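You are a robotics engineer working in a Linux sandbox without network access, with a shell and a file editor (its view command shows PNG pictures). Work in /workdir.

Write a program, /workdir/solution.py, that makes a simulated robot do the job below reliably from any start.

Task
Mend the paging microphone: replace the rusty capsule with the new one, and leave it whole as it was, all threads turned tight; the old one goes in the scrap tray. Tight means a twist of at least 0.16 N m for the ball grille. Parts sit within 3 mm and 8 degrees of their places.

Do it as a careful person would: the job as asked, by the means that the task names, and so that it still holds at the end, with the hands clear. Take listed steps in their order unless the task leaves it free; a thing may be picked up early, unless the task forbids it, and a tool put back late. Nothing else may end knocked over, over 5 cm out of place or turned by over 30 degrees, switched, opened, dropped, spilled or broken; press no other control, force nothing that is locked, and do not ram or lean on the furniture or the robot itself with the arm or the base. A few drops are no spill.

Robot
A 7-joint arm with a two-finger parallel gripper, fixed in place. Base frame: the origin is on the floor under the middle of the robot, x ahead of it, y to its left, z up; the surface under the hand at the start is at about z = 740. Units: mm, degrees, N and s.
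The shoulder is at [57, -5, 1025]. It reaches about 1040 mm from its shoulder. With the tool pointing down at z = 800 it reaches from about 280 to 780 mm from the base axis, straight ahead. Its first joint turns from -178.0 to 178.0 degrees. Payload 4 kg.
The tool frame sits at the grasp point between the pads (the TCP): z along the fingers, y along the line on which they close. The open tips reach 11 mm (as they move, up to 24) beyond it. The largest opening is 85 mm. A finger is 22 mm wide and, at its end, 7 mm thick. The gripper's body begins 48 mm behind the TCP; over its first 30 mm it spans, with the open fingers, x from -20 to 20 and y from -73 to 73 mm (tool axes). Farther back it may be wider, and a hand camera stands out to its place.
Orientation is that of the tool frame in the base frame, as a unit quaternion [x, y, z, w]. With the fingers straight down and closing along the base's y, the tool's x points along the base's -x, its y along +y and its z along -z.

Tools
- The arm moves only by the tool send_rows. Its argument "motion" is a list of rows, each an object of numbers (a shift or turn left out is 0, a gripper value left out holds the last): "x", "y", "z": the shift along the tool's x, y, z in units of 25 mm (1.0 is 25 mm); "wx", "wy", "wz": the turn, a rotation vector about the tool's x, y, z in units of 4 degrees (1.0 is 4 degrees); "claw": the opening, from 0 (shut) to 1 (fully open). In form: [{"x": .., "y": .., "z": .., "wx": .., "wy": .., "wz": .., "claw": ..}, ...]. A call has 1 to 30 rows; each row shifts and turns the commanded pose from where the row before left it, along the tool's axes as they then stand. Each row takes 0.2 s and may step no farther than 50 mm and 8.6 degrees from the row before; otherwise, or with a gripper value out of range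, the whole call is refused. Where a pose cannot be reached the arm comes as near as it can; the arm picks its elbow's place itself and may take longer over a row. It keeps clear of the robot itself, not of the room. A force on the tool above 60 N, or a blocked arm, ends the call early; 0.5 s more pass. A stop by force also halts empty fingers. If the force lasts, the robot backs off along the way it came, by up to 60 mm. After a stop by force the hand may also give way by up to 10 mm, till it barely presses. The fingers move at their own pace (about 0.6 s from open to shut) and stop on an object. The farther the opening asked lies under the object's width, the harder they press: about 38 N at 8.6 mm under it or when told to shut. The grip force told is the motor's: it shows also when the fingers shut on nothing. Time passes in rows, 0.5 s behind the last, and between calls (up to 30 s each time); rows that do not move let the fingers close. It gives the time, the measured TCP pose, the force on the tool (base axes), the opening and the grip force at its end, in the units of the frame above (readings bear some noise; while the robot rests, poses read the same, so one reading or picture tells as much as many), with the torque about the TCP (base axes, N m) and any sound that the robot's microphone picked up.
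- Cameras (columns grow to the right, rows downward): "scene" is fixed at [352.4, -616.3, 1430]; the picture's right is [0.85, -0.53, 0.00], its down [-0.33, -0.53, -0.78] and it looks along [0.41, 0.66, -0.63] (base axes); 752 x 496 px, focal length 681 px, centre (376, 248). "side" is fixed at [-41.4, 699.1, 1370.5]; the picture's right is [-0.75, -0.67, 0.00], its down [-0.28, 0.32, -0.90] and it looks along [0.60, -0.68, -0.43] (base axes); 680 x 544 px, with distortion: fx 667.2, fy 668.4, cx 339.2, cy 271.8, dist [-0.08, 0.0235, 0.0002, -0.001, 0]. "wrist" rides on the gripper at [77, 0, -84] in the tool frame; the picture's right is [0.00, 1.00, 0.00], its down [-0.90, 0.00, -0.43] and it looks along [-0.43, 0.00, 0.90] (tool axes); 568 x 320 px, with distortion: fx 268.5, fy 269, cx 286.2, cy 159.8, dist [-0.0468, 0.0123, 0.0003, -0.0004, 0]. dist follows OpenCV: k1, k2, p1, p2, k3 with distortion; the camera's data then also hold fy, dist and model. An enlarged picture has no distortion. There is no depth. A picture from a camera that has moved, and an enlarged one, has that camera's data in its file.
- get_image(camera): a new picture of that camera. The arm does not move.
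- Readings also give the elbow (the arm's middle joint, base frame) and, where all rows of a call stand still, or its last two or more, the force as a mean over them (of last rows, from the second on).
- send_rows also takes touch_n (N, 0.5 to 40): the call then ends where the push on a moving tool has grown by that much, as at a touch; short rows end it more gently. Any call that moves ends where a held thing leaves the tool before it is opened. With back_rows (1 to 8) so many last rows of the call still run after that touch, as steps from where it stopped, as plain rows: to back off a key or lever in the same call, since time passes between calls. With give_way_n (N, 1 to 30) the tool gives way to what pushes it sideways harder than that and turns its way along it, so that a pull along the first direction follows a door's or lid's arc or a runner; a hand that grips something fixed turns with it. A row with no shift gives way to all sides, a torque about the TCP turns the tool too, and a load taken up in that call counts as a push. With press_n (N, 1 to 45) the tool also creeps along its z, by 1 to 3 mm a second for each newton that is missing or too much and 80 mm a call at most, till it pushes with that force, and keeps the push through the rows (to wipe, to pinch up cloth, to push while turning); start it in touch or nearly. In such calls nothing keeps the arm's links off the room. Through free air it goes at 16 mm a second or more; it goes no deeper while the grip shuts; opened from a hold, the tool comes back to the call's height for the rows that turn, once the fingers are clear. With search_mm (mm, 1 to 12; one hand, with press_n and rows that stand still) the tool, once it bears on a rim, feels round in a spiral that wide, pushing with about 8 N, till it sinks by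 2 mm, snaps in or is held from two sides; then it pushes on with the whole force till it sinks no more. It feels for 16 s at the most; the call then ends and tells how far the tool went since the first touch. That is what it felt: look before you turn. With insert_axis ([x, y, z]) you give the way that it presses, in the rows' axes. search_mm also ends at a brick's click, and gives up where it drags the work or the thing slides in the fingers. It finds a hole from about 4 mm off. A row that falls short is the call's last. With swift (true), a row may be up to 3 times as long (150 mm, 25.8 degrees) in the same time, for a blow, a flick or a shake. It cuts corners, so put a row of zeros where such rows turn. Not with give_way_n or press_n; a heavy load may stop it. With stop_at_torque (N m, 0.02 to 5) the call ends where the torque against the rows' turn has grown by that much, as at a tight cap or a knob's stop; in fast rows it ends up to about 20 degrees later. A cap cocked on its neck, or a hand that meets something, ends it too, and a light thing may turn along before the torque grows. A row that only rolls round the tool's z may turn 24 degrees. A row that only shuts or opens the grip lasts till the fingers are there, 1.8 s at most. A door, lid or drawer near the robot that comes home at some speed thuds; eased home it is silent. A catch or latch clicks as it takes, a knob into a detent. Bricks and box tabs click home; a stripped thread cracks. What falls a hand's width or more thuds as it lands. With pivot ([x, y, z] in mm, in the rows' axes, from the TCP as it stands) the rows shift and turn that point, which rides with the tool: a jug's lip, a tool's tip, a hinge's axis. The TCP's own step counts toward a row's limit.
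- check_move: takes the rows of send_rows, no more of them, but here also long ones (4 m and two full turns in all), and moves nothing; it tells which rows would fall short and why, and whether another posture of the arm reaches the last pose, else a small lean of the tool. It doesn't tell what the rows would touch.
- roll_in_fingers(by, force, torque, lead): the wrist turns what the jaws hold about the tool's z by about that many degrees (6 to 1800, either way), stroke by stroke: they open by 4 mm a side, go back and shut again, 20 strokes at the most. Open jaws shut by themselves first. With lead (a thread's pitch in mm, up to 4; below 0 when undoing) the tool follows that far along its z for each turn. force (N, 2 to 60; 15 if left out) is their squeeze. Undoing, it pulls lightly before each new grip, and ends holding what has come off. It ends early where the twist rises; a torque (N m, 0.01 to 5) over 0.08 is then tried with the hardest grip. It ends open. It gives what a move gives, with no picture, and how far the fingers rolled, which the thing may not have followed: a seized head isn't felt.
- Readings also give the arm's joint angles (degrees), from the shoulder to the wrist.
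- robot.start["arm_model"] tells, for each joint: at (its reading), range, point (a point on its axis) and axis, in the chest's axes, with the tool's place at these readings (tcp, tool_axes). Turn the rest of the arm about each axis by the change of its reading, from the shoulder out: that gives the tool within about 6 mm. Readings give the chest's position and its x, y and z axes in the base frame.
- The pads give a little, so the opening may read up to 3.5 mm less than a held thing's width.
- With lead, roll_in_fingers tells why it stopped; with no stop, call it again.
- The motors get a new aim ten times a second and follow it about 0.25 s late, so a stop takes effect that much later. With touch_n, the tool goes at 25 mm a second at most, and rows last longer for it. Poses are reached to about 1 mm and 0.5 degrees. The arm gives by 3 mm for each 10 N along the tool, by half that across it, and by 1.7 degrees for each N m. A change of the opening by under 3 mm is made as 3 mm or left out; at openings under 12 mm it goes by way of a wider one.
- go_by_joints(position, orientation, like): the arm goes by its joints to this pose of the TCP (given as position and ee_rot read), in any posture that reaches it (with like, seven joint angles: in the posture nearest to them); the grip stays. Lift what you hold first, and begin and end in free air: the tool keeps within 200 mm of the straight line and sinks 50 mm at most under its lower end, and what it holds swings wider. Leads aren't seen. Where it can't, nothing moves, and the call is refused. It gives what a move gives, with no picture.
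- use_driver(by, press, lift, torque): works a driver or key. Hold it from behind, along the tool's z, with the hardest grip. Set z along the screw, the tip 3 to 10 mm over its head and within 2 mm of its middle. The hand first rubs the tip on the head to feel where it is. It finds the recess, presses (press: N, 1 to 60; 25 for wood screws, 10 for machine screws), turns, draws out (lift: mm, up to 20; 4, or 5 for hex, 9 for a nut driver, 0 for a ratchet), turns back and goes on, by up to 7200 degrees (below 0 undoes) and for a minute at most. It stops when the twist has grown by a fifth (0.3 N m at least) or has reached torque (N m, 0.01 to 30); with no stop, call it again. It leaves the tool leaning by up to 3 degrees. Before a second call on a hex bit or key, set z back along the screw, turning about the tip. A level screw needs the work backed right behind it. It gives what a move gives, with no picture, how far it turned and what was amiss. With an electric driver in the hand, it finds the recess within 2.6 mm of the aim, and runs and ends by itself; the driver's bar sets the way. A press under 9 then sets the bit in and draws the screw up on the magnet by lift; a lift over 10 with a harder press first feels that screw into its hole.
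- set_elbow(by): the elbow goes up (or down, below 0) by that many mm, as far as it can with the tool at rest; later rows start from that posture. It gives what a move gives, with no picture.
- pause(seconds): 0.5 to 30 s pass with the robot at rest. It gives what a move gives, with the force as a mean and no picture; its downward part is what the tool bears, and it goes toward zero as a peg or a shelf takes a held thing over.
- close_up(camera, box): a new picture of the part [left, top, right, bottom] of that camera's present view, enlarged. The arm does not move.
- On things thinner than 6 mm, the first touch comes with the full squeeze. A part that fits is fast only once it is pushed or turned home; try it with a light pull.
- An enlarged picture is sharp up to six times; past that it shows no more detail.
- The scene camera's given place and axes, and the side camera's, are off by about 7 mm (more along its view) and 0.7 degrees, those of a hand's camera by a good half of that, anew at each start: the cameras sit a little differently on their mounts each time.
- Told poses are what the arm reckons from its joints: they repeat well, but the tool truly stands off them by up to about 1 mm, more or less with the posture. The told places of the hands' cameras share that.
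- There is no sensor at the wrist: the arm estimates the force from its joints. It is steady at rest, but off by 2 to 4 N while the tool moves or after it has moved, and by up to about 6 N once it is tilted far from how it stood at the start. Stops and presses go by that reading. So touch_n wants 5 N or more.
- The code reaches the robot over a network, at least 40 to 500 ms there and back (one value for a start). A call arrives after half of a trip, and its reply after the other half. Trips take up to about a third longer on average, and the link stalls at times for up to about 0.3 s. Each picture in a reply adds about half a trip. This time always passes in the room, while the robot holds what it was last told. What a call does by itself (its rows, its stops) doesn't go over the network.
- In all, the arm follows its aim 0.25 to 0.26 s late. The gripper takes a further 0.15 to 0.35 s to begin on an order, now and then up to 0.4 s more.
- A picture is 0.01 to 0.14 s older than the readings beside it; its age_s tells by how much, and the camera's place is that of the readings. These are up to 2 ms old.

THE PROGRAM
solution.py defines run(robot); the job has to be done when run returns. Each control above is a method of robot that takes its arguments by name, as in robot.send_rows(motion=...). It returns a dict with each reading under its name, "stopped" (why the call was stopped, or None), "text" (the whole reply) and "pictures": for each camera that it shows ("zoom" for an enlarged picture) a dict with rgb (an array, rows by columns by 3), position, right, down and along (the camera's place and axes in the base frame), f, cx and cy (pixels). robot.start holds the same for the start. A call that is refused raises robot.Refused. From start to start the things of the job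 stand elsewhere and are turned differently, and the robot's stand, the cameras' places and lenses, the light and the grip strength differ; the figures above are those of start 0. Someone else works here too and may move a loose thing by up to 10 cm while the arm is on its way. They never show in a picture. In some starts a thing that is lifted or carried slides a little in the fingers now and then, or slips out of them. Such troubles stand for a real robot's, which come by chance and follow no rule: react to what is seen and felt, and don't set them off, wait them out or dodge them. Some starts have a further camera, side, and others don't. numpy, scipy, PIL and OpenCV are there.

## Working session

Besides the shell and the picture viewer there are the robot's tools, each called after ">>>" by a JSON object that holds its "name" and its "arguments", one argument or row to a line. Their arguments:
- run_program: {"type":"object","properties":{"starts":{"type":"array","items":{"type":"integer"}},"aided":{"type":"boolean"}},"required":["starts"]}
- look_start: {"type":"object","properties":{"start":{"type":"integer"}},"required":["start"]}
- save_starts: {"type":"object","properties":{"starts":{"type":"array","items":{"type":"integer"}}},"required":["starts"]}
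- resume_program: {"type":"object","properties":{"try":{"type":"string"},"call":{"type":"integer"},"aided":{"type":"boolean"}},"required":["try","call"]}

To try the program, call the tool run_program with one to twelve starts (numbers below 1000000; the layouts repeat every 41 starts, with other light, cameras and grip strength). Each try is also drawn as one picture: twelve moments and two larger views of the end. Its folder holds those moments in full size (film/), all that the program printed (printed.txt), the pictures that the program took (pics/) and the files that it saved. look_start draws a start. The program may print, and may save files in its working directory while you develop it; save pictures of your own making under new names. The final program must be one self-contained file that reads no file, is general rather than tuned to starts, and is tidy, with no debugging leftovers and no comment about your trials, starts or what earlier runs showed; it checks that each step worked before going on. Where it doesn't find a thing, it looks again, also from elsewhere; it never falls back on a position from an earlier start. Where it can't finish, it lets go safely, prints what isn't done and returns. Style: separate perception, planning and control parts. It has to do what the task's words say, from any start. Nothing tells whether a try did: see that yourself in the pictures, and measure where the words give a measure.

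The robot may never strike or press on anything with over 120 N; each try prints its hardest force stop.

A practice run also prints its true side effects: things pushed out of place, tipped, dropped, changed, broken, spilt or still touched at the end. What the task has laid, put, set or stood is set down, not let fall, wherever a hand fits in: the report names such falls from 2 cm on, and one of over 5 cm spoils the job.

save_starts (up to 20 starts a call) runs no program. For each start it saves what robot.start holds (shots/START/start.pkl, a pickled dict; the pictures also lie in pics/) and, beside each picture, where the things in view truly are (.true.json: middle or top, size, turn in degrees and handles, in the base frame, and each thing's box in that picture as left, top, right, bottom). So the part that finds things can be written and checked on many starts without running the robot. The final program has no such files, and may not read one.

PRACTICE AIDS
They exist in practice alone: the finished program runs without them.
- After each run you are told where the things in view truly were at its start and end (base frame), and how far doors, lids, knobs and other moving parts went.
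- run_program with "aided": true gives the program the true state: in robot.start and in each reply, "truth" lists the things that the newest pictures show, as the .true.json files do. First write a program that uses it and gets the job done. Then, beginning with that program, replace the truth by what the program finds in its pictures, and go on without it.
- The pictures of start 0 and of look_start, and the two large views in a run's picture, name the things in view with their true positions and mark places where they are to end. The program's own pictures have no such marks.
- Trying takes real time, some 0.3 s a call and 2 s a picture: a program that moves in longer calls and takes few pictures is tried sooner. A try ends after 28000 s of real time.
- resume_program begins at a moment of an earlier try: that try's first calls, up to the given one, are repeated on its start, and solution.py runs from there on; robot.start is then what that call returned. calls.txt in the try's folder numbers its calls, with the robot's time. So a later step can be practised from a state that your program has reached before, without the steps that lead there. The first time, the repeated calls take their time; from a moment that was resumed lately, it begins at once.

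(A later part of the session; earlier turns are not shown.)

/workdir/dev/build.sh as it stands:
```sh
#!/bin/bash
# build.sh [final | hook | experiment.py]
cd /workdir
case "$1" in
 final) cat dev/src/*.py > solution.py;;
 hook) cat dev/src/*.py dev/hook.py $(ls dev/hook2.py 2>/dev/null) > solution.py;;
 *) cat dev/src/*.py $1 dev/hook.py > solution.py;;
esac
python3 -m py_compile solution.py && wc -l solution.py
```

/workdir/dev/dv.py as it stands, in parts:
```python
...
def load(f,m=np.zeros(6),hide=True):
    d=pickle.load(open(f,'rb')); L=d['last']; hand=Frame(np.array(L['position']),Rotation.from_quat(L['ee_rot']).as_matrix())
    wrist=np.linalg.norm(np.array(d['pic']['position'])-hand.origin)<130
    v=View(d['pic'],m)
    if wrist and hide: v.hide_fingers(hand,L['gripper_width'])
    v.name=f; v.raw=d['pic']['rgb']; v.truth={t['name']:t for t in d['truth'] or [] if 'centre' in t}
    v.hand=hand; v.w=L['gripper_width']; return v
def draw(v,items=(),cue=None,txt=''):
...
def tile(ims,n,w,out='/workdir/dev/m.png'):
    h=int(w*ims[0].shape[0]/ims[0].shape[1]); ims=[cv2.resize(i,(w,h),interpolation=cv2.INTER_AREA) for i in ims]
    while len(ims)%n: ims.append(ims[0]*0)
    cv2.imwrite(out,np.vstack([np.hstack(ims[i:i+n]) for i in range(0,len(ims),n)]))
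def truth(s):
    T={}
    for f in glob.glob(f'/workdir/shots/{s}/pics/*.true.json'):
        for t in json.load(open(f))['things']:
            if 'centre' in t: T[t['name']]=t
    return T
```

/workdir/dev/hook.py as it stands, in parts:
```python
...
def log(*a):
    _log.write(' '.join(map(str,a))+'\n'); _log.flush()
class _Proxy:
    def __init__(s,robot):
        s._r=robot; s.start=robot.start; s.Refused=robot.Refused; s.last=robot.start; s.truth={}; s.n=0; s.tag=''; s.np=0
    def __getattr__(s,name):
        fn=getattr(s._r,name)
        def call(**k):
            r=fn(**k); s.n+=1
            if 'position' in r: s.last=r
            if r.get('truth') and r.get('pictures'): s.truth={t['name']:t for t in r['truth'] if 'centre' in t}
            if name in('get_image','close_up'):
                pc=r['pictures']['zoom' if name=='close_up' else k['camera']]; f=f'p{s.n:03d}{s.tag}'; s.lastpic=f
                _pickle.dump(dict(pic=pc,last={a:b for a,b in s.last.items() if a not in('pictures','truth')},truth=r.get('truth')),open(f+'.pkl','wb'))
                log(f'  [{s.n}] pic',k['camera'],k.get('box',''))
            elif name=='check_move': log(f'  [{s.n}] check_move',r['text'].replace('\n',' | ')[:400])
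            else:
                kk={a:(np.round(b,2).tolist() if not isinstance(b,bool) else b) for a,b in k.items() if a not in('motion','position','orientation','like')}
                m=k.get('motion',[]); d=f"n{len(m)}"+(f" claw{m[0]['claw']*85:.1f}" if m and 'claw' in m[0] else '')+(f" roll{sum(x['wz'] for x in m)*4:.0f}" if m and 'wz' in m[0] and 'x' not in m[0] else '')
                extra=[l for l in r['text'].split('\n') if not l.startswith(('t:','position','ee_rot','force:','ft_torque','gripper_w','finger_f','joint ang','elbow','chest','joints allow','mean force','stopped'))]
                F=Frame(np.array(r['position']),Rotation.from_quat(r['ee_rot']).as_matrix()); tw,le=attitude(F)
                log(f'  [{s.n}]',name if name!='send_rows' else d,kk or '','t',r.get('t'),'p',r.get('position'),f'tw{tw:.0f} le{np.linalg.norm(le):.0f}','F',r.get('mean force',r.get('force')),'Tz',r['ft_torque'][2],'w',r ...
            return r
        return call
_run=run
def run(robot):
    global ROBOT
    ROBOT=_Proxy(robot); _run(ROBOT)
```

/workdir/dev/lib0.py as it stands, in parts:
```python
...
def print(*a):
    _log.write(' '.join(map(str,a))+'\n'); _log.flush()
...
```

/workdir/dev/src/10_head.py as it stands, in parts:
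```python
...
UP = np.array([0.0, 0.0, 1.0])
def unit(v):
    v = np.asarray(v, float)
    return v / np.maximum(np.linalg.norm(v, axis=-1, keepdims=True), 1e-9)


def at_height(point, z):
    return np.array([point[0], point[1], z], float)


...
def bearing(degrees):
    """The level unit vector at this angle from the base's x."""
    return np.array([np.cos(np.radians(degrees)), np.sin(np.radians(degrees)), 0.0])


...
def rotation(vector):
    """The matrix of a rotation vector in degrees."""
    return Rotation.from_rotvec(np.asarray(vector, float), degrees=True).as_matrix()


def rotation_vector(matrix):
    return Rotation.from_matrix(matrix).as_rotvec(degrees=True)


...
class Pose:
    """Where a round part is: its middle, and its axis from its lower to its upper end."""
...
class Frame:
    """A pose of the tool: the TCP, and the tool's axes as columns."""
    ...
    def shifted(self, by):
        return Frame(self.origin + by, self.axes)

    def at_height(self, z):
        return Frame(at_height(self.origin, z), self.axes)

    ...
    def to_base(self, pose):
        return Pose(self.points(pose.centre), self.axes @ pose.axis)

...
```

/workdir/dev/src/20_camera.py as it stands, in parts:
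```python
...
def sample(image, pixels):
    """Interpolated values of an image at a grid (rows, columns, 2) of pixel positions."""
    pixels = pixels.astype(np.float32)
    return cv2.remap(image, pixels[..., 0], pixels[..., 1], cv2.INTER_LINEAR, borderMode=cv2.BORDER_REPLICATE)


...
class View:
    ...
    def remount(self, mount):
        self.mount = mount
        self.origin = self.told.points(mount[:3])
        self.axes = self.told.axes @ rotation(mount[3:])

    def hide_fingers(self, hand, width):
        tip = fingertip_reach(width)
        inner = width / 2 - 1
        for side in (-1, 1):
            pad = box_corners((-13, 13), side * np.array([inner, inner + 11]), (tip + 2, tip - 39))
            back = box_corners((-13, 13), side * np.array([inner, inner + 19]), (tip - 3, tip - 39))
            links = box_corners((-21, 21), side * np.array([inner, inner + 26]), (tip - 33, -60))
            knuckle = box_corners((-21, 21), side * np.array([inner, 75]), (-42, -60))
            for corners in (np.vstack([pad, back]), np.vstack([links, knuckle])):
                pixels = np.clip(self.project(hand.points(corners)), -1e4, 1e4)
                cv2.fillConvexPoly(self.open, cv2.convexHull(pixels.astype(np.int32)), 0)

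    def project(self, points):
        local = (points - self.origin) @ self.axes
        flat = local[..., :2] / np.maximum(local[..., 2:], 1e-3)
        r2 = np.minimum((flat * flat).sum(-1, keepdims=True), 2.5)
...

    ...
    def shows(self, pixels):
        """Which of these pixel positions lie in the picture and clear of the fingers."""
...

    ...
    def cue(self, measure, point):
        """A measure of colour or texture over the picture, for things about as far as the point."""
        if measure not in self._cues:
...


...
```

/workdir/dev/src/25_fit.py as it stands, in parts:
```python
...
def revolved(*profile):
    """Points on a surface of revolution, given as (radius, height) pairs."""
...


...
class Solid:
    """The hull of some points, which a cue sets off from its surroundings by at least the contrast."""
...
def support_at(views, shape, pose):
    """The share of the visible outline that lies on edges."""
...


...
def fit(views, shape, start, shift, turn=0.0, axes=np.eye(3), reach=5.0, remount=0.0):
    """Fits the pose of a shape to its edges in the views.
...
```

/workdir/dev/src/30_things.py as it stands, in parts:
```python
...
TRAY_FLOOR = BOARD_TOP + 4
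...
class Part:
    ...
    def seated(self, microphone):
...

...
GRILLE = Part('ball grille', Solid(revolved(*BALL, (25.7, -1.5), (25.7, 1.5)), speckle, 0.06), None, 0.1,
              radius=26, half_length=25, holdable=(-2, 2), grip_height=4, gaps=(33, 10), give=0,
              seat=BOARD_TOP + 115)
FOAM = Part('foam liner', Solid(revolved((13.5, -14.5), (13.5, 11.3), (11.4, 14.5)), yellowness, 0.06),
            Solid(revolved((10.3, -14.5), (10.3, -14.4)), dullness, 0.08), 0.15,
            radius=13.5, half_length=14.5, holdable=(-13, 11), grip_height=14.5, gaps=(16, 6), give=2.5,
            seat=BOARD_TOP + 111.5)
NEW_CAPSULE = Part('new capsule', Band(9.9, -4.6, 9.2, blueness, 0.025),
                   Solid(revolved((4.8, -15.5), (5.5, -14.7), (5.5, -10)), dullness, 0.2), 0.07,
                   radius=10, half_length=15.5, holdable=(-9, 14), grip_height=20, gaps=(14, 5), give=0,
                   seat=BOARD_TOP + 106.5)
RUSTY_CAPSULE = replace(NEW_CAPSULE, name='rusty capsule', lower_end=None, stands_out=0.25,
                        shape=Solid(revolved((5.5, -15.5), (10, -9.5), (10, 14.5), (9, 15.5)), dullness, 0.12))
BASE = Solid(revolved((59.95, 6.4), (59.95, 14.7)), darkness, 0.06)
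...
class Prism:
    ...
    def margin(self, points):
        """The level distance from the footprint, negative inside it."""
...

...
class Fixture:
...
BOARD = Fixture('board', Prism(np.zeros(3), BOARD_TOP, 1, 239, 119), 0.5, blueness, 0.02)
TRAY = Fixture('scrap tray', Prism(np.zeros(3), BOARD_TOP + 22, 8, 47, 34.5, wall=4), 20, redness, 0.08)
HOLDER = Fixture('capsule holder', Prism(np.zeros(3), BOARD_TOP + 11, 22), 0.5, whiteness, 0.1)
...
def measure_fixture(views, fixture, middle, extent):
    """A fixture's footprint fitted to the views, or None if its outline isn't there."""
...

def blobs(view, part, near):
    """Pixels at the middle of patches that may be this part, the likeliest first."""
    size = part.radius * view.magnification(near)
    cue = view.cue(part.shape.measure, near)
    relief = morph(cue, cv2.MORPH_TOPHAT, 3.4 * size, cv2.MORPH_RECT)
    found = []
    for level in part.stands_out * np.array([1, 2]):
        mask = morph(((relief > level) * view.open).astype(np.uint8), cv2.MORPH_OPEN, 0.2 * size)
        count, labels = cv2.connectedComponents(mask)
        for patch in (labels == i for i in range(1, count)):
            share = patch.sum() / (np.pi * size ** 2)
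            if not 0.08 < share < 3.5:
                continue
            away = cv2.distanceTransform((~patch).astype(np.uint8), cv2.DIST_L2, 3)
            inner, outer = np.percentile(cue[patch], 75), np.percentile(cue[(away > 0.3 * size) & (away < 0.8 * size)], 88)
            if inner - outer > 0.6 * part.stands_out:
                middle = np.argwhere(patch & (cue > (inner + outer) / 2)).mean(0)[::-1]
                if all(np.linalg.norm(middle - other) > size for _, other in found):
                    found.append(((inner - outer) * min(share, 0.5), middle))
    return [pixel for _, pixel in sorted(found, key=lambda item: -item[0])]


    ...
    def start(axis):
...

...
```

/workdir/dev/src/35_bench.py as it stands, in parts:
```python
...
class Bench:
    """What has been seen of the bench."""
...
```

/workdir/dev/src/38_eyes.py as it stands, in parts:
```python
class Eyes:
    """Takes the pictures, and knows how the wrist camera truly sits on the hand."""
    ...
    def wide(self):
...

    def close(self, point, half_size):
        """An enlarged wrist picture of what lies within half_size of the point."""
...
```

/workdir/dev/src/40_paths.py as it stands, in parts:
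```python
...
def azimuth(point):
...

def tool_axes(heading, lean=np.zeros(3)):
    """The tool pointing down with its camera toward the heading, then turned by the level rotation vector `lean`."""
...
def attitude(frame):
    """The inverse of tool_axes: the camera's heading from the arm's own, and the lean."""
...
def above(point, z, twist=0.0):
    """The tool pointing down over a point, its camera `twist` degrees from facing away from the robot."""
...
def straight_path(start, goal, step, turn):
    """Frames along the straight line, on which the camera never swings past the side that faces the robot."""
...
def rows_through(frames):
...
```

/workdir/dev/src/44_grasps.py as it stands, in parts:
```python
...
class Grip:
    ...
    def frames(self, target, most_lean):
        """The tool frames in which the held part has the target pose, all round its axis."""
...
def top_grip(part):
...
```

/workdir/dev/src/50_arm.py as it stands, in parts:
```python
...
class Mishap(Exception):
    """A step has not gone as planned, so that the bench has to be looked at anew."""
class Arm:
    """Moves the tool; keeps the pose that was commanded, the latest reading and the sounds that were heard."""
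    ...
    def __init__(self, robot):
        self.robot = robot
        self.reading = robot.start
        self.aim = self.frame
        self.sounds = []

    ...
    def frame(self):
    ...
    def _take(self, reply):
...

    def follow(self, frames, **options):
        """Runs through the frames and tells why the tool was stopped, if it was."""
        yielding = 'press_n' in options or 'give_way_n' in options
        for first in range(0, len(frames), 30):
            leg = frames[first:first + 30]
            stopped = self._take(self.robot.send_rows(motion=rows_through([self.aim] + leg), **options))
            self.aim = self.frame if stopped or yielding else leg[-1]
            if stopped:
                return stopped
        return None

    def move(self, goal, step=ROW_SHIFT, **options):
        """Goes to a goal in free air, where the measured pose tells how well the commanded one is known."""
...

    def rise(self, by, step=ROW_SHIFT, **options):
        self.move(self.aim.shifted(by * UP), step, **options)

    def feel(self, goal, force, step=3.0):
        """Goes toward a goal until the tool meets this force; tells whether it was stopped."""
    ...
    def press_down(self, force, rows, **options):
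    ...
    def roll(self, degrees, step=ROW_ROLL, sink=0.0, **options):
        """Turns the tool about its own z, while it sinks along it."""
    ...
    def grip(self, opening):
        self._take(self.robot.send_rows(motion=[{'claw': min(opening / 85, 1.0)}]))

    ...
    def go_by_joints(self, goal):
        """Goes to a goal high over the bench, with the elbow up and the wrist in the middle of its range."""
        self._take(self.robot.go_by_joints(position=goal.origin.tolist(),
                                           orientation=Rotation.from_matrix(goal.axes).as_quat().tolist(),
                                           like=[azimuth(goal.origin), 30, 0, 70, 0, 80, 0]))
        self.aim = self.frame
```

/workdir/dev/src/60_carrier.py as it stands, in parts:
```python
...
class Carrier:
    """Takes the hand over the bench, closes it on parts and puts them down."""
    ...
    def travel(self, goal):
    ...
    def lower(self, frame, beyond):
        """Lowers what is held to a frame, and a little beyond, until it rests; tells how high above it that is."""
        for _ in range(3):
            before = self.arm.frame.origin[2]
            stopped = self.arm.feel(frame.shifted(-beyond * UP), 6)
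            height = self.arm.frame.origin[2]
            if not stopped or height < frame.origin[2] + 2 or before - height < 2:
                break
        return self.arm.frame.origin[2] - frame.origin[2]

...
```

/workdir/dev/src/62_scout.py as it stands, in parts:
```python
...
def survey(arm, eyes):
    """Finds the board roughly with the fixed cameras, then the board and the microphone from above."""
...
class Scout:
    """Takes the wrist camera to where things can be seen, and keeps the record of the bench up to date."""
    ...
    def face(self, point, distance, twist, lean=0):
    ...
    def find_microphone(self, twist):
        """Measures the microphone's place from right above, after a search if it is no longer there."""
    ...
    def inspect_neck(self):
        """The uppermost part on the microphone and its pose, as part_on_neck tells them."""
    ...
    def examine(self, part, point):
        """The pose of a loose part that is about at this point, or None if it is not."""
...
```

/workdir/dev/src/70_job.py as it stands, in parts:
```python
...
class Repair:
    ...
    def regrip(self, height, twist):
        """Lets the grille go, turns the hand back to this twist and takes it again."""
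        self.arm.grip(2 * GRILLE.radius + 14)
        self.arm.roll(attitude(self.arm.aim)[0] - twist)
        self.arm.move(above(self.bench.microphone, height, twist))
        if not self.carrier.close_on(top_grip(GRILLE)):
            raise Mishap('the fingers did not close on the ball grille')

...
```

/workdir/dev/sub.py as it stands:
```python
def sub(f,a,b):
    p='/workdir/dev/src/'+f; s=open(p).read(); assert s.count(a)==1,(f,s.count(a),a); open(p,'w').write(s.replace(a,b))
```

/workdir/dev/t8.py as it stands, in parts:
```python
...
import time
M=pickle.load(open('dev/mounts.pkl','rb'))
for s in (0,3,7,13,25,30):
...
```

View /workdir/dev/m.png

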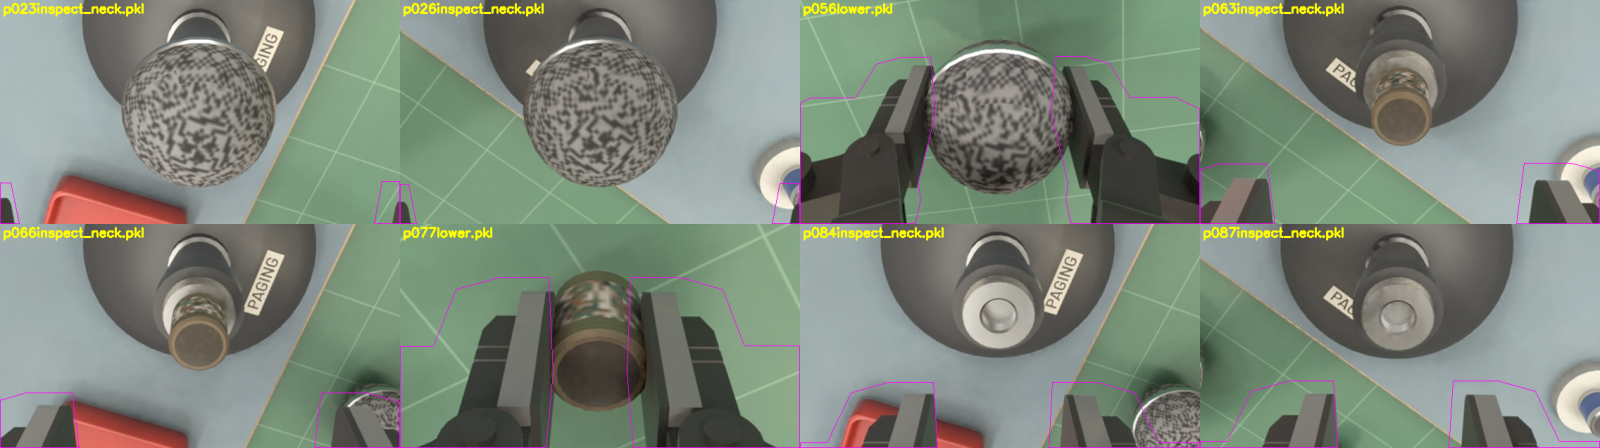

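```bash
cd /workdir; python3 - <<'EOF'
s=open('dev/hook.py').read()
s=s.replace("""            r=fn(**k); s.n+=1
""","""            if s.last.get('t',0)>s.cap: raise _Cut()
            r=fn(**k); s.n+=1
""").replace("s.tag=''; s.np=0","s.tag=''; s.np=0; s.cap=900")
s=s.replace("class _Proxy:","class _Cut(Exception): pass\nclass _Proxy:")
s=s.replace("    ROBOT=_Proxy(robot); _run(ROBOT)","""    ROBOT=_Proxy(robot)
    if 'scene' not in (robot.start.get('pictures') or {}):
        ROBOT.start=dict(robot.start,pictures={c:robot.get_image(camera=c)['pictures'][c] for c in ('wrist','scene')})
    try: _run(ROBOT)
    except _Cut: print('CUT OFF')""")
s=s.replace("*extra)","*extra[:3])").replace("str(r.get('stopped') or '')[:75]","str(r.get('stopped') or '').replace('stopped in row','ST').replace('the force on the tool changed by as much as was asked','touch')[:44]")
open('dev/hook.py','w').write(s)
EOF
cat > dev/e10.py <<'EOF'
def run(robot):
    a=Arm(robot); e=Eyes(robot,a); e.first_view.remount(np.array([-1.,1.67,2.03,0.08,-0.1,-0.06]))
    m=np.array([684.5,-169.5,749]); B=Bench(replace(BOARD.form,centre=m+[47,0,0],heading=90),m,replace(TRAY.form,centre=m+[5,170,0],heading=90),replace(HOLDER.form,centre=m+[5,-150,0]),stack=[RUSTY_CAPSULE])
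    C=Carrier(a,B); S=Scout(C,e)
    def tr(n): 
        t=robot.truth.get(n); log('# truth',n,t and (t['centre'],t['tilt'])); return t and np.array(t['centre'])
    G=np.array([547.,-107,766]); az=azimuth(G)
    ax=tool_axes(az+90,55*bearing(az))
    a.move(Frame(G+[0,0,60],ax)); robot.get_image(camera='scene'); tr('foam liner')
    a.feel(Frame(G-4*ax[:,2]-[0,0,6],ax),6); a.grip(85); a.rise(60); robot.tag='fallen'
    for k in range(2):
        S.face(G,250,0); e.wide(); G=tr('ball grille'); tr('foam liner')
    for tw in (0,-55,55,-130,130):
        S.face(G,110,tw); e.close(G,50); tr('ball grille'); tr('foam liner')
    for tw,le in ((-90,-50),(90,50),(0,50)):
        ax=tool_axes(az+tw,le*bearing(az) if tw else 50*bearing(az-90)); C.travel(Frame(G-130*ax[:,2],ax)); e.close(G,50); tr('foam liner')
EOF
dev/build.sh dev/e10.py; sed -n 53,58p runs/013_start3/calls.txt | cut -c1-100
```

```text
1596 solution.py
53 105.3 s check_move
54 109.9 s send_rows
55 111.7 s send_rows
56 111.7 s close_up
57 115.0 s send_rows
58 116.4 s send_rows
```

>>> {"name": "resume_program", "arguments": {
  "try": "013_start3",
  "call": 55,
  "aided": true
}}

```text
start 3: the program ran to its end; ended at 172 s after 32 calls; force stops 0; side effects: none; picture: runs/014_start3/film.png
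truly, at the start (base frame, mm): new capsule middle [690.0, -320.0, 769.0], turned -90.0 degrees; ball grille middle [685.0, -170.0, 863.0], turned -90.0 degrees; scrap tray top [690.0, 0.0, 753.0], turned -90.0 degrees
truly, at the end (base frame, mm): foam liner middle [541.0, -137.0, 766.0], turned 144.0 degrees; new capsule middle [690.0, -320.0, 769.0], turned -90.0 degrees; ball grille middle [539.0, -141.0, 764.0], turned 0.0 degrees; rusty capsule middle [685.0, -171.0, 856.0], turned -90.0 degrees; scrap tray top [690.0, 0.0, 753.0], turned -90.0 degrees; paging microphone middle [685.0, -171.0, 797.0], turned -90.0 degrees; scrap tray middle [690.0, 0.0, 760.0], turned -90.0 degrees; microphone board middle [730.0, -170.0, 744.0], turned -90.0 degrees; capsule holder middle [690.0, -320.0, 754.0], turned -90.0 degrees
```

```bash
cd /workdir; grep "# truth" runs/014_start3/log.txt | head -20 | tr '\n' ';'; cat > dev/t9.py <<'EOF'
exec(open('/workdir/dev/dv.py').read())
fs=sorted(glob.glob('runs/014_start3/p0*fallen.pkl'))[2:]
tile([draw(load(f),txt=f.split('/')[-1]) for f in fs],4,420)
EOF
python3 dev/t9.py
```

```text
# truth foam liner ([552.0, -96.0, 814.0], 63);# truth ball grille ([539.0, -141.0, 764.0], 141);# truth foam liner ([541.0, -137.0, 766.0], 175);# truth ball grille ([539.0, -141.0, 764.0], 141);# truth foam liner ([541.0, -137.0, 766.0], 175);# truth ball grille ([539.0, -141.0, 764.0], 141);# truth foam liner ([541.0, -137.0, 766.0], 175);# truth ball grille ([539.0, -141.0, 764.0], 141);# truth foam liner ([541.0, -137.0, 766.0], 175);# truth ball grille ([539.0, -141.0, 764.0], 141);# truth foam liner ([541.0, -137.0, 766.0], 175);# truth ball grille ([539.0, -141.0, 764.0], 141);# truth foam liner ([541.0, -137.0, 766.0], 175);# truth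 ball grille ([539.0, -141.0, 764.0], 141);# truth foam liner ([541.0, -137.0, 766.0], 175);# truth foam liner ([541.0, -137.0, 766.0], 175);# truth foam liner ([541.0, -137.0, 766.0], 175);# truth foam liner ([541.0, -137.0, 766.0], 175);
```

View /workdir/dev/m.png

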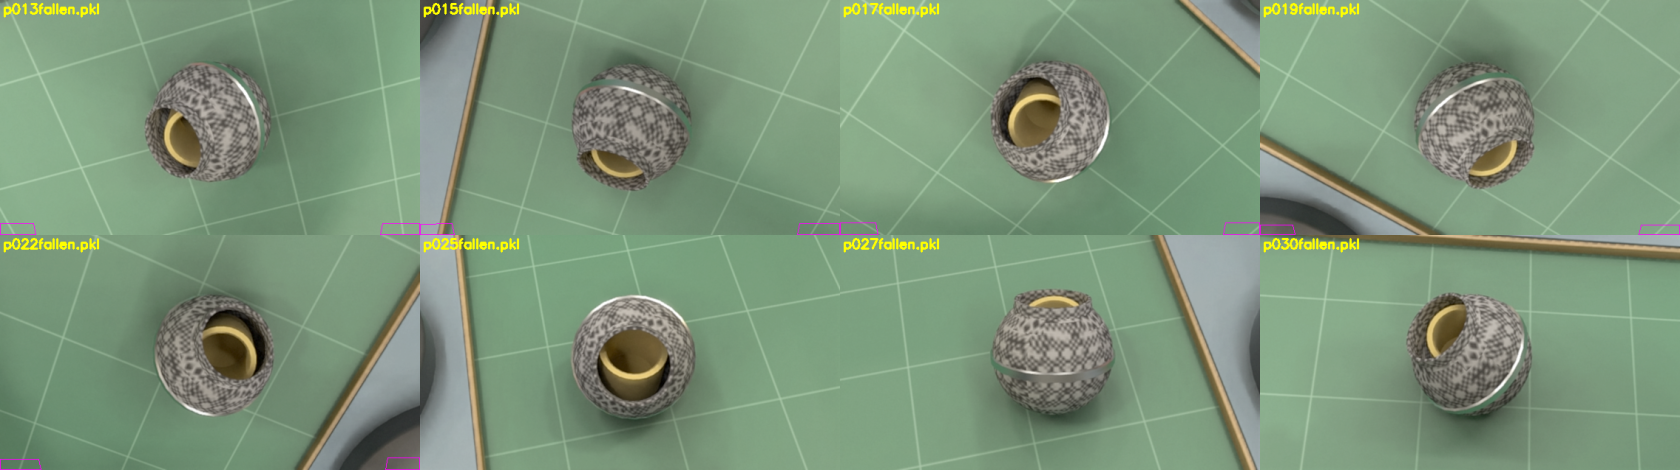

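```bash
cd /workdir; python3 - <<'EOF'
exec(open('/workdir/dev/sub.py').read())
f='50_arm.py'
s=open('/workdir/dev/src/'+f).read()
a=s.index('    def follow('); b=s.index('    def rise(')
s=s[:a]+'''    def _lose_aim(self):
        self.aim, self.aim_checks = self.frame, 0

    def check_aim(self):
        """In free air the measured pose scatters about the commanded one, so it corrects the record of that."""
        gap, turn = self.frame.origin - self.aim.origin, rotation_vector(self.frame.axes @ self.aim.axes.T)
        self.aim_checks = 1 if np.linalg.norm(gap) > 3 or np.linalg.norm(turn) > 2 else min(self.aim_checks + 1, 4)
        self.aim = Frame(self.aim.origin + gap / self.aim_checks, rotation(turn / self.aim_checks) @ self.aim.axes)

    def follow(self, frames, **options):
        """Runs through the frames and tells why the tool was stopped, if it was."""
        for first in range(0, len(frames), 30):
            start, leg = self.aim, frames[first:first + 30]
            stopped = self._take(self.robot.send_rows(motion=rows_through([start] + leg), **options))
            self.aim = leg[-1]
            if stopped and 'lies on the row' in stopped:
                way = unit(leg[-1].origin - start.origin)
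                self.aim = start.shifted(way * (way @ (self.frame.origin - start.origin)))
            elif stopped or 'press_n' in options or 'give_way_n' in options:
                self._lose_aim()
            if stopped:
                return stopped
        return None

    def move(self, goal, step=ROW_SHIFT, **options):
        """Goes to a goal in free air."""
        stopped = self.follow(straight_path(self.aim, goal, step, self.ROW_TURN), **options)
        if stopped:
            raise Mishap(stopped)
        self.check_aim()

'''+s[b:]
open('/workdir/dev/src/'+f,'w').write(s)
sub(f,"        self.aim = self.frame\n        self.sounds = []","        self.aim, self.aim_checks = self.frame, 1\n        self.sounds = []")
sub(f,"""70, 0, 80, 0]))
        self.aim = self.frame""","""70, 0, 80, 0]))
        self._lose_aim()""")
sub(f,"""        self._take(self.robot.send_rows(motion=[{'claw': min(opening / 85, 1.0)}]))""","""        for _ in range(3):
            if not self._take(self.robot.send_rows(motion=[{'claw': min(opening / 85, 1.0)}])):
                return
            self._lose_aim()""")
sub('70_job.py',"""        self.arm.roll(attitude(self.arm.aim)[0] - twist)
""","""        self.arm.roll(attitude(self.arm.aim)[0] - twist)
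        self.arm.check_aim()
""")
EOF
grep -ho "stopped in row [0-9]*: .*" runs/00[3-9]*/log.txt runs/01[01]*/log.txt runs/*/printed.txt | sed 's/row [0-9]*//' | cut -c1-260 | sort | uniq -c | sort -rn | head -12
cat > dev/t9.py <<'EOF'
exec(open('/workdir/dev/dv.py').read())
ims=[]
for s,k in ((0,3),(2,2),(3,3)):
    fs=[f for f in sorted(glob.glob(f'runs/013_start{s}/p*examine.pkl'))]
    got=[]
    for f in fs:
        d=pickle.load(open(f,'rb')); t=[t for t in d['truth'] if t['name']=='rusty capsule']
        if t and 200<(t[0]['box'][0]+t[0]['box'][2])/2<370: got.append(f)
    for f in got[:1]+got[-1:]:
        v=load(f); c=np.array(v.truth['rusty capsule']['centre']); ims+=[draw(v,txt=f[5:])]+[draw(v,cue=v.cue(m,c)) for m in (redness,dullness)]
fs=sorted(glob.glob('runs/012_start*/*tray.pkl'))[:2]
for f in fs:
    v=load(f); c=np.array(v.truth['rusty capsule']['centre']); ims+=[draw(v,txt=f[5:])]+[draw(v,cue=v.cue(m,c)) for m in (redness,dullness)]
tile(ims,6,290)
EOF
python3 dev/t9.py
```

```text
     40 stopped in : the force on the tool changed by as much as was asked; the commanded pos
      4 stopped in : the force on the tool changed by as much as was asked; the commanded pose now lies on the ro
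      3 stopped in : the held thing left the tool; the commanded pose is now the measured one
      1 stopped in : the torque grew by the amount asked; the commanded pose is now the meas
      1 stopped in : the force on the tool changed by as much as was asked; the commanded pose now lies on the row's line, as far along as the tool got [] []
      1 stopped in : the force on the tool changed by as much as was asked; the commanded po
      1 stopped in : it sank and bears again, or is held from two sides; the commanded pose i the tool went since the first touch: [-1.6, 0.0, 0.2]Traceback (most recent call last):
  File "/workdir/dev/t9.py", line 8, in <module>
    if t and 200<(t[0]['box'][0]+t[0]['box'][2])/2<370: got.append(f)
                  ~~~~^^^^^^^
KeyError: 'box'
```

View /workdir/dev/m.png

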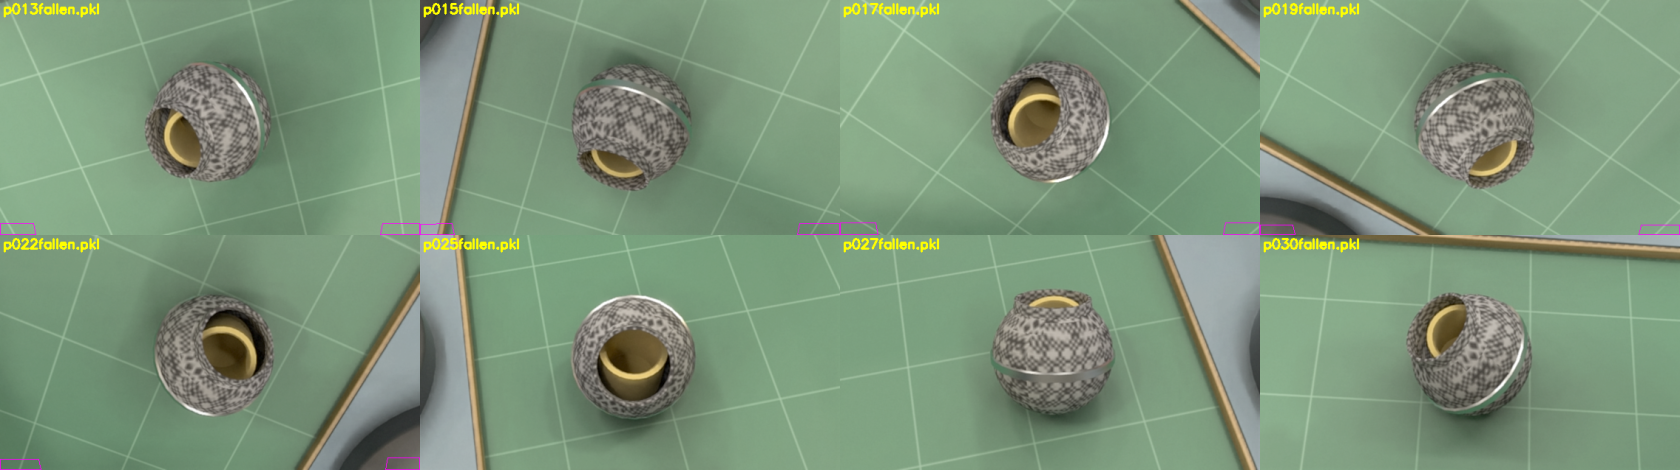

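```bash
cd /workdir; cat > dev/e11.py <<'EOF'
def run(robot):
    robot.cap=2000
    a=Arm(robot); e=Eyes(robot,a); e.first_view.remount(np.array([-1.,1.67,2.03,0.08,-0.1,-0.06]))
    m=np.array([684.5,-169.5,749]); B=Bench(replace(BOARD.form,centre=m+[47,0,0],heading=90),m,replace(TRAY.form,centre=m+[5,170,0],heading=90),replace(HOLDER.form,centre=m+[5,-150,0]),stack=[RUSTY_CAPSULE,FOAM,GRILLE])
    C=Carrier(a,B); S=Scout(C,e)
    def tr(n): 
        t=robot.truth.get(n); return t and (t['centre'],t['tilt'])
    a.grip(66); a.rise(30); a.rise(30)
    for d,h in ((0,0),(1,90),(1,200),(1.6,90),(1.6,0),(1.6,-90),(2.2,-90),(2.2,180),(0,0),(3,90),(0,0),(3,-90),(0,0)):
        S.find_microphone(150); m=B.microphone; e.close(at_height(m,864),38); g=tr('ball grille')
        a.move(above(m,900,150)); a.move(above(m,g[0][2]+5,150),step=8); a.grip(0)
        a.move(a.aim.shifted(d*bearing(h))); F=a.reading['force']; n=len(a.sounds)
        a.feel(a.aim.shifted(7*UP),6,step=2); off=a.frame.origin-m; a.rise(50,step=8,give_way_n=2); a.move(above(m,945,150))
        robot.tag='chk'; e.close(at_height(m,864),38); robot.tag=''
        log('# TRIAL',d,h,'grille',g,'F',F,'off',off[:2],'foam',tr('foam liner'),'rusty',tr('rusty capsule'),a.sounds[n:])
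        a.move(above(m,915,150)); a.feel(above(m,870,150),6); log('# down',a.frame.origin-m); 
        if a.frame.origin[2]>882: 
            a.press_down(6,rows=3,search_mm=4); log('# search',a.frame.origin-m)
        a.grip(66); a.rise(30)
EOF
dev/build.sh dev/e11.py
sed -i "s/if t and 200<(t\[0\]\['box'\]\[0\]+t\[0\]\['box'\]\[2\])\/2<370/if t and abs(load(f).project(np.array(t[0]['centre']))-[284,160]).max()<80/" dev/t9.py; python3 dev/t9.py
```

```text
1614 solution.py
```

View /workdir/dev/m.png

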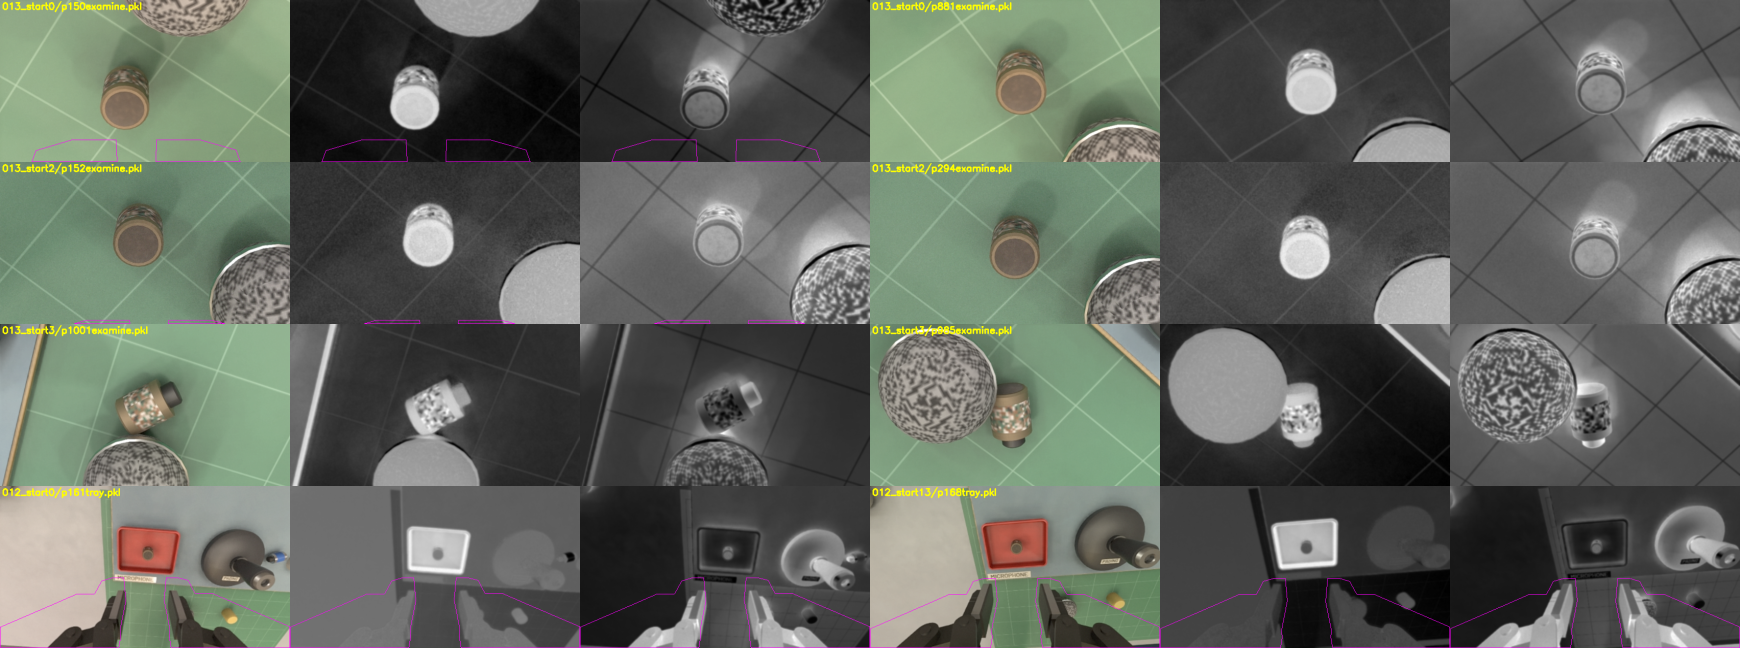

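>>> {"name": "resume_program", "arguments": {
  "try": "013_start3",
  "call": 50,
  "aided": true
}}

```text
start 3: the program ran to its end; ended at 369 s after 203 calls; force stops 0; side effects: none; picture: runs/015_start3/film.png
truly, at the start (base frame, mm): new capsule middle [690.0, -320.0, 769.0], turned -90.0 degrees; ball grille middle [685.0, -170.0, 863.0], turned -90.0 degrees; scrap tray top [690.0, 0.0, 753.0], turned -90.0 degrees
truly, at the end (base frame, mm): foam liner middle [682.0, -173.0, 860.0], turned -91.0 degrees; new capsule middle [690.0, -320.0, 769.0], turned -90.0 degrees; ball grille middle [680.0, -177.0, 869.0], turned 29.0 degrees; scrap tray top [690.0, 0.0, 753.0], turned -90.0 degrees; paging microphone middle [682.0, -172.0, 797.0], turned -91.0 degrees; microphone board middle [730.0, -170.0, 744.0], turned -90.0 degrees; capsule holder middle [690.0, -320.0, 754.0], turned -90.0 degrees; scrap tray middle [690.0, 0.0, 760.0], turned -90.0 degrees; microphone leaflet middle [979.0, -163.0, 873.0], turned -93.0 degrees
```

```bash
cd /workdir; grep -E "^#" runs/015_start3/log.txt | cut -c1-200
```

```text
# TRIAL 0 0 grille ([684.0, -171.0, 866.0], 0) F [3.5, 0.1, 1.8] off [-0.4 -0.4] foam ([684.0, -171.0, 860.0], 0) rusty None []
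# down [  0.3   0.1 122. ]
# TRIAL 1 90 grille ([684.0, -171.0, 866.0], 0) F [3.2, -1.4, 2.5] off [-0.2  0.6] foam ([684.0, -171.0, 860.0], 0) rusty None []
# down [  0.5   0.4 122.5]
# TRIAL 1 200 grille ([684.0, -171.0, 866.0], 0) F [3.8, 1.5, 3.3] off [0.3 0.6] foam ([683.0, -172.0, 860.0], 0) rusty None []
# down [ -0.3   0.  126.6]
# TRIAL 1.6 90 grille ([686.0, -170.0, 869.0], 6) F [2.6, -0.5, 1.6] off [0.2 0.5] foam ([683.0, -172.0, 860.0], 0) rusty None []
# down [  0.4  -1.4 128.1]
# TRIAL 1.6 0 grille ([683.0, -172.0, 866.0], 0) F [-0.8, -0.5, 3.2] off [2.  0.7] foam ([683.0, -172.0, 860.0], 0) rusty None []
# down [ -0.1  -0.3 126.5]
# TRIAL 1.6 -90 grille ([683.0, -172.0, 866.0], 0) F [3.8, 2.3, 3.6] off [ 0.7 -0.1] foam ([682.0, -171.0, 905.0], 1) rusty ([682.0, -172.0, 855.0], 0) []
# down [  0.7   0.1 122.7]
# TRIAL 2.2 -90 grille ([682.0, -172.0, 866.0], 0) F [1.3, 3.1, 1.4] off [ 0.1 -2. ] foam ([682.0, -170.0, 905.0], 5) rusty ([682.0, -172.0, 856.0], 0) ['pop']
# down [ -0.7  -0.5 126.1]
# TRIAL 2.2 180 grille ([679.0, -176.0, 869.0], 8) F [5.6, -0.4, 1.5] off [-2.2 -0.3] foam None rusty ([682.0, -172.0, 856.0], 0) []
# down [  0.8  -0.1 135.6]
# search [ -0.1   1.  123.4]
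# TRIAL 0 0 grille ([682.0, -172.0, 866.0], 0) F [3.1, -0.5, 3.2] off [0.2 0.3] foam ([682.0, -172.0, 860.0], 0) rusty None []
# down [  0.2   0.7 122.2]
# TRIAL 3 90 grille ([682.0, -172.0, 866.0], 0) F [4.4, -1.8, 2.8] off [-0.1  1.2] foam None rusty ([682.0, -172.0, 856.0], 0) []
# down [  0.2   1.  134.9]
# search [  0.5   0.3 122.4]
# TRIAL 0 0 grille ([682.0, -172.0, 866.0], 0) F [2.2, 1.1, 2.2] off [-0.2 -0.6] foam ([682.0, -173.0, 860.0], 0) rusty None []
# down [  0.6   0.4 122.2]
# TRIAL 3 -90 grille ([682.0, -172.0, 866.0], 0) F [1.4, 3.3, 1.7] off [ 0.2 -2.4] foam ([681.0, -172.0, 860.0], 0) rusty None []
# down [  0.4   0.  122.5]
# TRIAL 0 0 grille ([682.0, -172.0, 866.0], 0) F [3.2, 1.1, 1.2] off [0.3 0.1] foam ([681.0, -172.0, 860.0], 0) rusty None []
# down [  0.8  -0.6 125.4]
```

```bash
cd /workdir; python3 - <<'EOF'
exec(open('/workdir/dev/sub.py').read())
f='20_camera.py'
sub(f,'''    def hide_fingers(self''','''    def hide(self, points):
        """Marks what lies behind the hull of these points as not shown."""
        pixels = np.clip(self.project(points), -1e4, 1e4)
        cv2.fillConvexPoly(self.open, cv2.convexHull(pixels.astype(np.int32)), 0)

    def hide_fingers(self''')
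sub(f,'''            for corners in (np.vstack([pad, back]), np.vstack([links, knuckle])):
                pixels = np.clip(self.project(hand.points(corners)), -1e4, 1e4)
                cv2.fillConvexPoly(self.open, cv2.convexHull(pixels.astype(np.int32)), 0)
''','''            self.hide(hand.points(np.vstack([pad, back])))
            self.hide(hand.points(np.vstack([links, knuckle])))
''')
f='30_things.py'
sub(f,'''name='rusty capsule', lower_end=None, stands_out=0.25,
                        shape=Solid(revolved((5.5, -15.5), (10, -9.5), (10, 14.5), (9, 15.5)), dullness, 0.12))''','''name='rusty capsule', stands_out=0.08,
                        shape=Solid(revolved((5.5, -15.5), (10, -9.5), (10, 14.5), (9, 15.5)), redness, 0.02))''')
sub(f,'''def blobs(''','''def holds_something(view, tray):
    """Whether a patch the size of a capsule covers the red of the tray."""
    ticks = np.arange(-60, 60, 2.0)
    points = at_height(tray.centre, TRAY_FLOOR + 10) + np.stack(np.meshgrid(ticks, ticks, [0]), -1).reshape(-1, 3)
    pixels = view.project(points[tray.margin(points) < -tray.wall - 3])
    red = sample(view.cue(redness, tray.centre), pixels[view.shows(pixels)][None])
    return 4 * (red < 0.55 * np.median(red)).sum() > 120


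def blobs(''')
EOF
cat > dev/t11.py <<'EOF'
exec(open('/workdir/dev/dv.py').read())
M=pickle.load(open('dev/mounts.pkl','rb'))
# band contrast: new vs rusty
def sup(v,pose,cs=(0.025,0.04,0.06,0.08)):
    f=fit([v],NEW_CAPSULE.shape,pose,shift=(2,2,1),reach=3)
    return np.array([support_at([v],replace(NEW_CAPSULE.shape,contrast=c),f.pose) for c in cs])
for s in (0,3,7,13,25,30):
    v=load(glob.glob(f'runs/012_start{s}/*rustyz.pkl')[0],M[s][:6]); print('rusty',s,sup(v,Pose(np.array(v.truth['rusty capsule']['centre']))),end=' ')
    v=load(glob.glob(f'runs/012_start{s}/*tray.pkl')[0],M[s][:6]); g=at_height(truth(s)['ball grille']['centre'],749); tray=measure_fixture([v],TRAY,g,330)
    v0=load(glob.glob(f'runs/012_start{s}/*survey.pkl')[0],M[s][:6]); print('tray',holds_something(v,tray),holds_something(v0,tray))
for s in (0,2,3,7):
    m=np.array(re.search(r'cal mount \[(.*?)\]',open(f'runs/013_start{s}/log.txt').read()).group(1).split(),float); n={}
    for f in sorted(glob.glob(f'runs/013_start{s}/p[0-9][0-9][0-9]inspect_neck.pkl')):
        v=load(f,m)
        for name in ('new capsule','rusty capsule'):
            t=v.truth.get(name)
            if t and t['centre'][2]>850 and n.get(name,0)<2: n[name]=n.get(name,0)+1; print(s,name,sup(v,Pose(np.array(t['centre']))))
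for f in sorted(glob.glob('runs/012_start3/*capz.pkl')):
    v=load(f,M[3][:6]); print('upright',sup(v,Pose(np.array(v.truth['new capsule']['centre']))))
ims=[]
for f in sorted(glob.glob('runs/015_start3/*chk.pkl')):
    v=load(f,np.array([-1.,1.67,2.03,0.08,-0.1,-0.06])); mic=at_height(v.hand.origin,749)
    v.hide(v.hand.to_base(top_grip(GRILLE).pose).frame.points(1.06*GRILLE.shape.surface))
    r=fit([v],FOAM.shape,FOAM.seated(mic),shift=(2,2,1),reach=3); print(f[-11:],v.truth.get('foam liner',{}).get('centre'),round(r.support,2)); ims.append(draw(v,[(FOAM.shape,r.pose)])[40:280,160:400])
tile(ims,7,240)
EOF
python3 dev/t11.py
```

```text
rusty 0 [0.34 0.3  0.07 0.  ] tray True False
rusty 3 [0.34 0.24 0.04 0.  ] tray True False
rusty 7 [0.28 0.2  0.02 0.  ] tray True False
rusty 13 [0.4  0.31 0.07 0.  ] tray True False
rusty 25 [0.36 0.24 0.08 0.  ] tray True False
rusty 30 [0.31 0.21 0.03 0.  ] tray True False
0 rusty capsule [0.3  0.24 0.04 0.  ]
0 rusty capsule [0.41 0.36 0.1  0.01]
0 new capsule [0.98 0.97 0.9  0.84]
0 new capsule [0.97 0.94 0.87 0.83]
2 rusty capsule [0.42 0.3  0.13 0.  ]
2 rusty capsule [0.4  0.36 0.07 0.03]
2 new capsule [0.93 0.9  0.88 0.84]
2 new capsule [0.9  0.89 0.84 0.83]
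3 rusty capsule [0.31 0.24 0.06 0.  ]
3 rusty capsule [0.41 0.28 0.04 0.02]
3 new capsule [0.96 0.93 0.91 0.9 ]
3 new capsule [0.91 0.89 0.87 0.83]
7 rusty capsule [0.32 0.21 0.08 0.02]
7 rusty capsule [0.37 0.26 0.07 0.  ]
7 new capsule [0.96 0.94 0.91 0.89]
7 new capsule [0.94 0.9  0.87 0.84]
upright [0.88 0.82 0.73 0.54]
upright [0.86 0.79 0.62 0.49]
upright [0.86 0.8  0.64 0.53]
upright [0.88 0.84 0.77 0.59]
upright [0.92 0.89 0.82 0.67]
p014chk.pkl [684.0, -171.0, 860.0] 1.0
p029chk.pkl [684.0, -171.0, 860.0] 1.0
p044chk.pkl [683.0, -172.0, 860.0] 1.0
p059chk.pkl [683.0, -172.0, 860.0] 1.0
p074chk.pkl [683.0, -172.0, 860.0] 1.0
p089chk.pkl [682.0, -171.0, 905.0] 0.15
p104chk.pkl [682.0, -170.0, 905.0] 0.19
p119chk.pkl None 0.1
p136chk.pkl [682.0, -172.0, 860.0] 1.0
p151chk.pkl None 0.12
p167chk.pkl [682.0, -173.0, 860.0] 0.99
p182chk.pkl [681.0, -172.0, 860.0] 1.0
p197chk.pkl [681.0, -172.0, 860.0] 1.0
```

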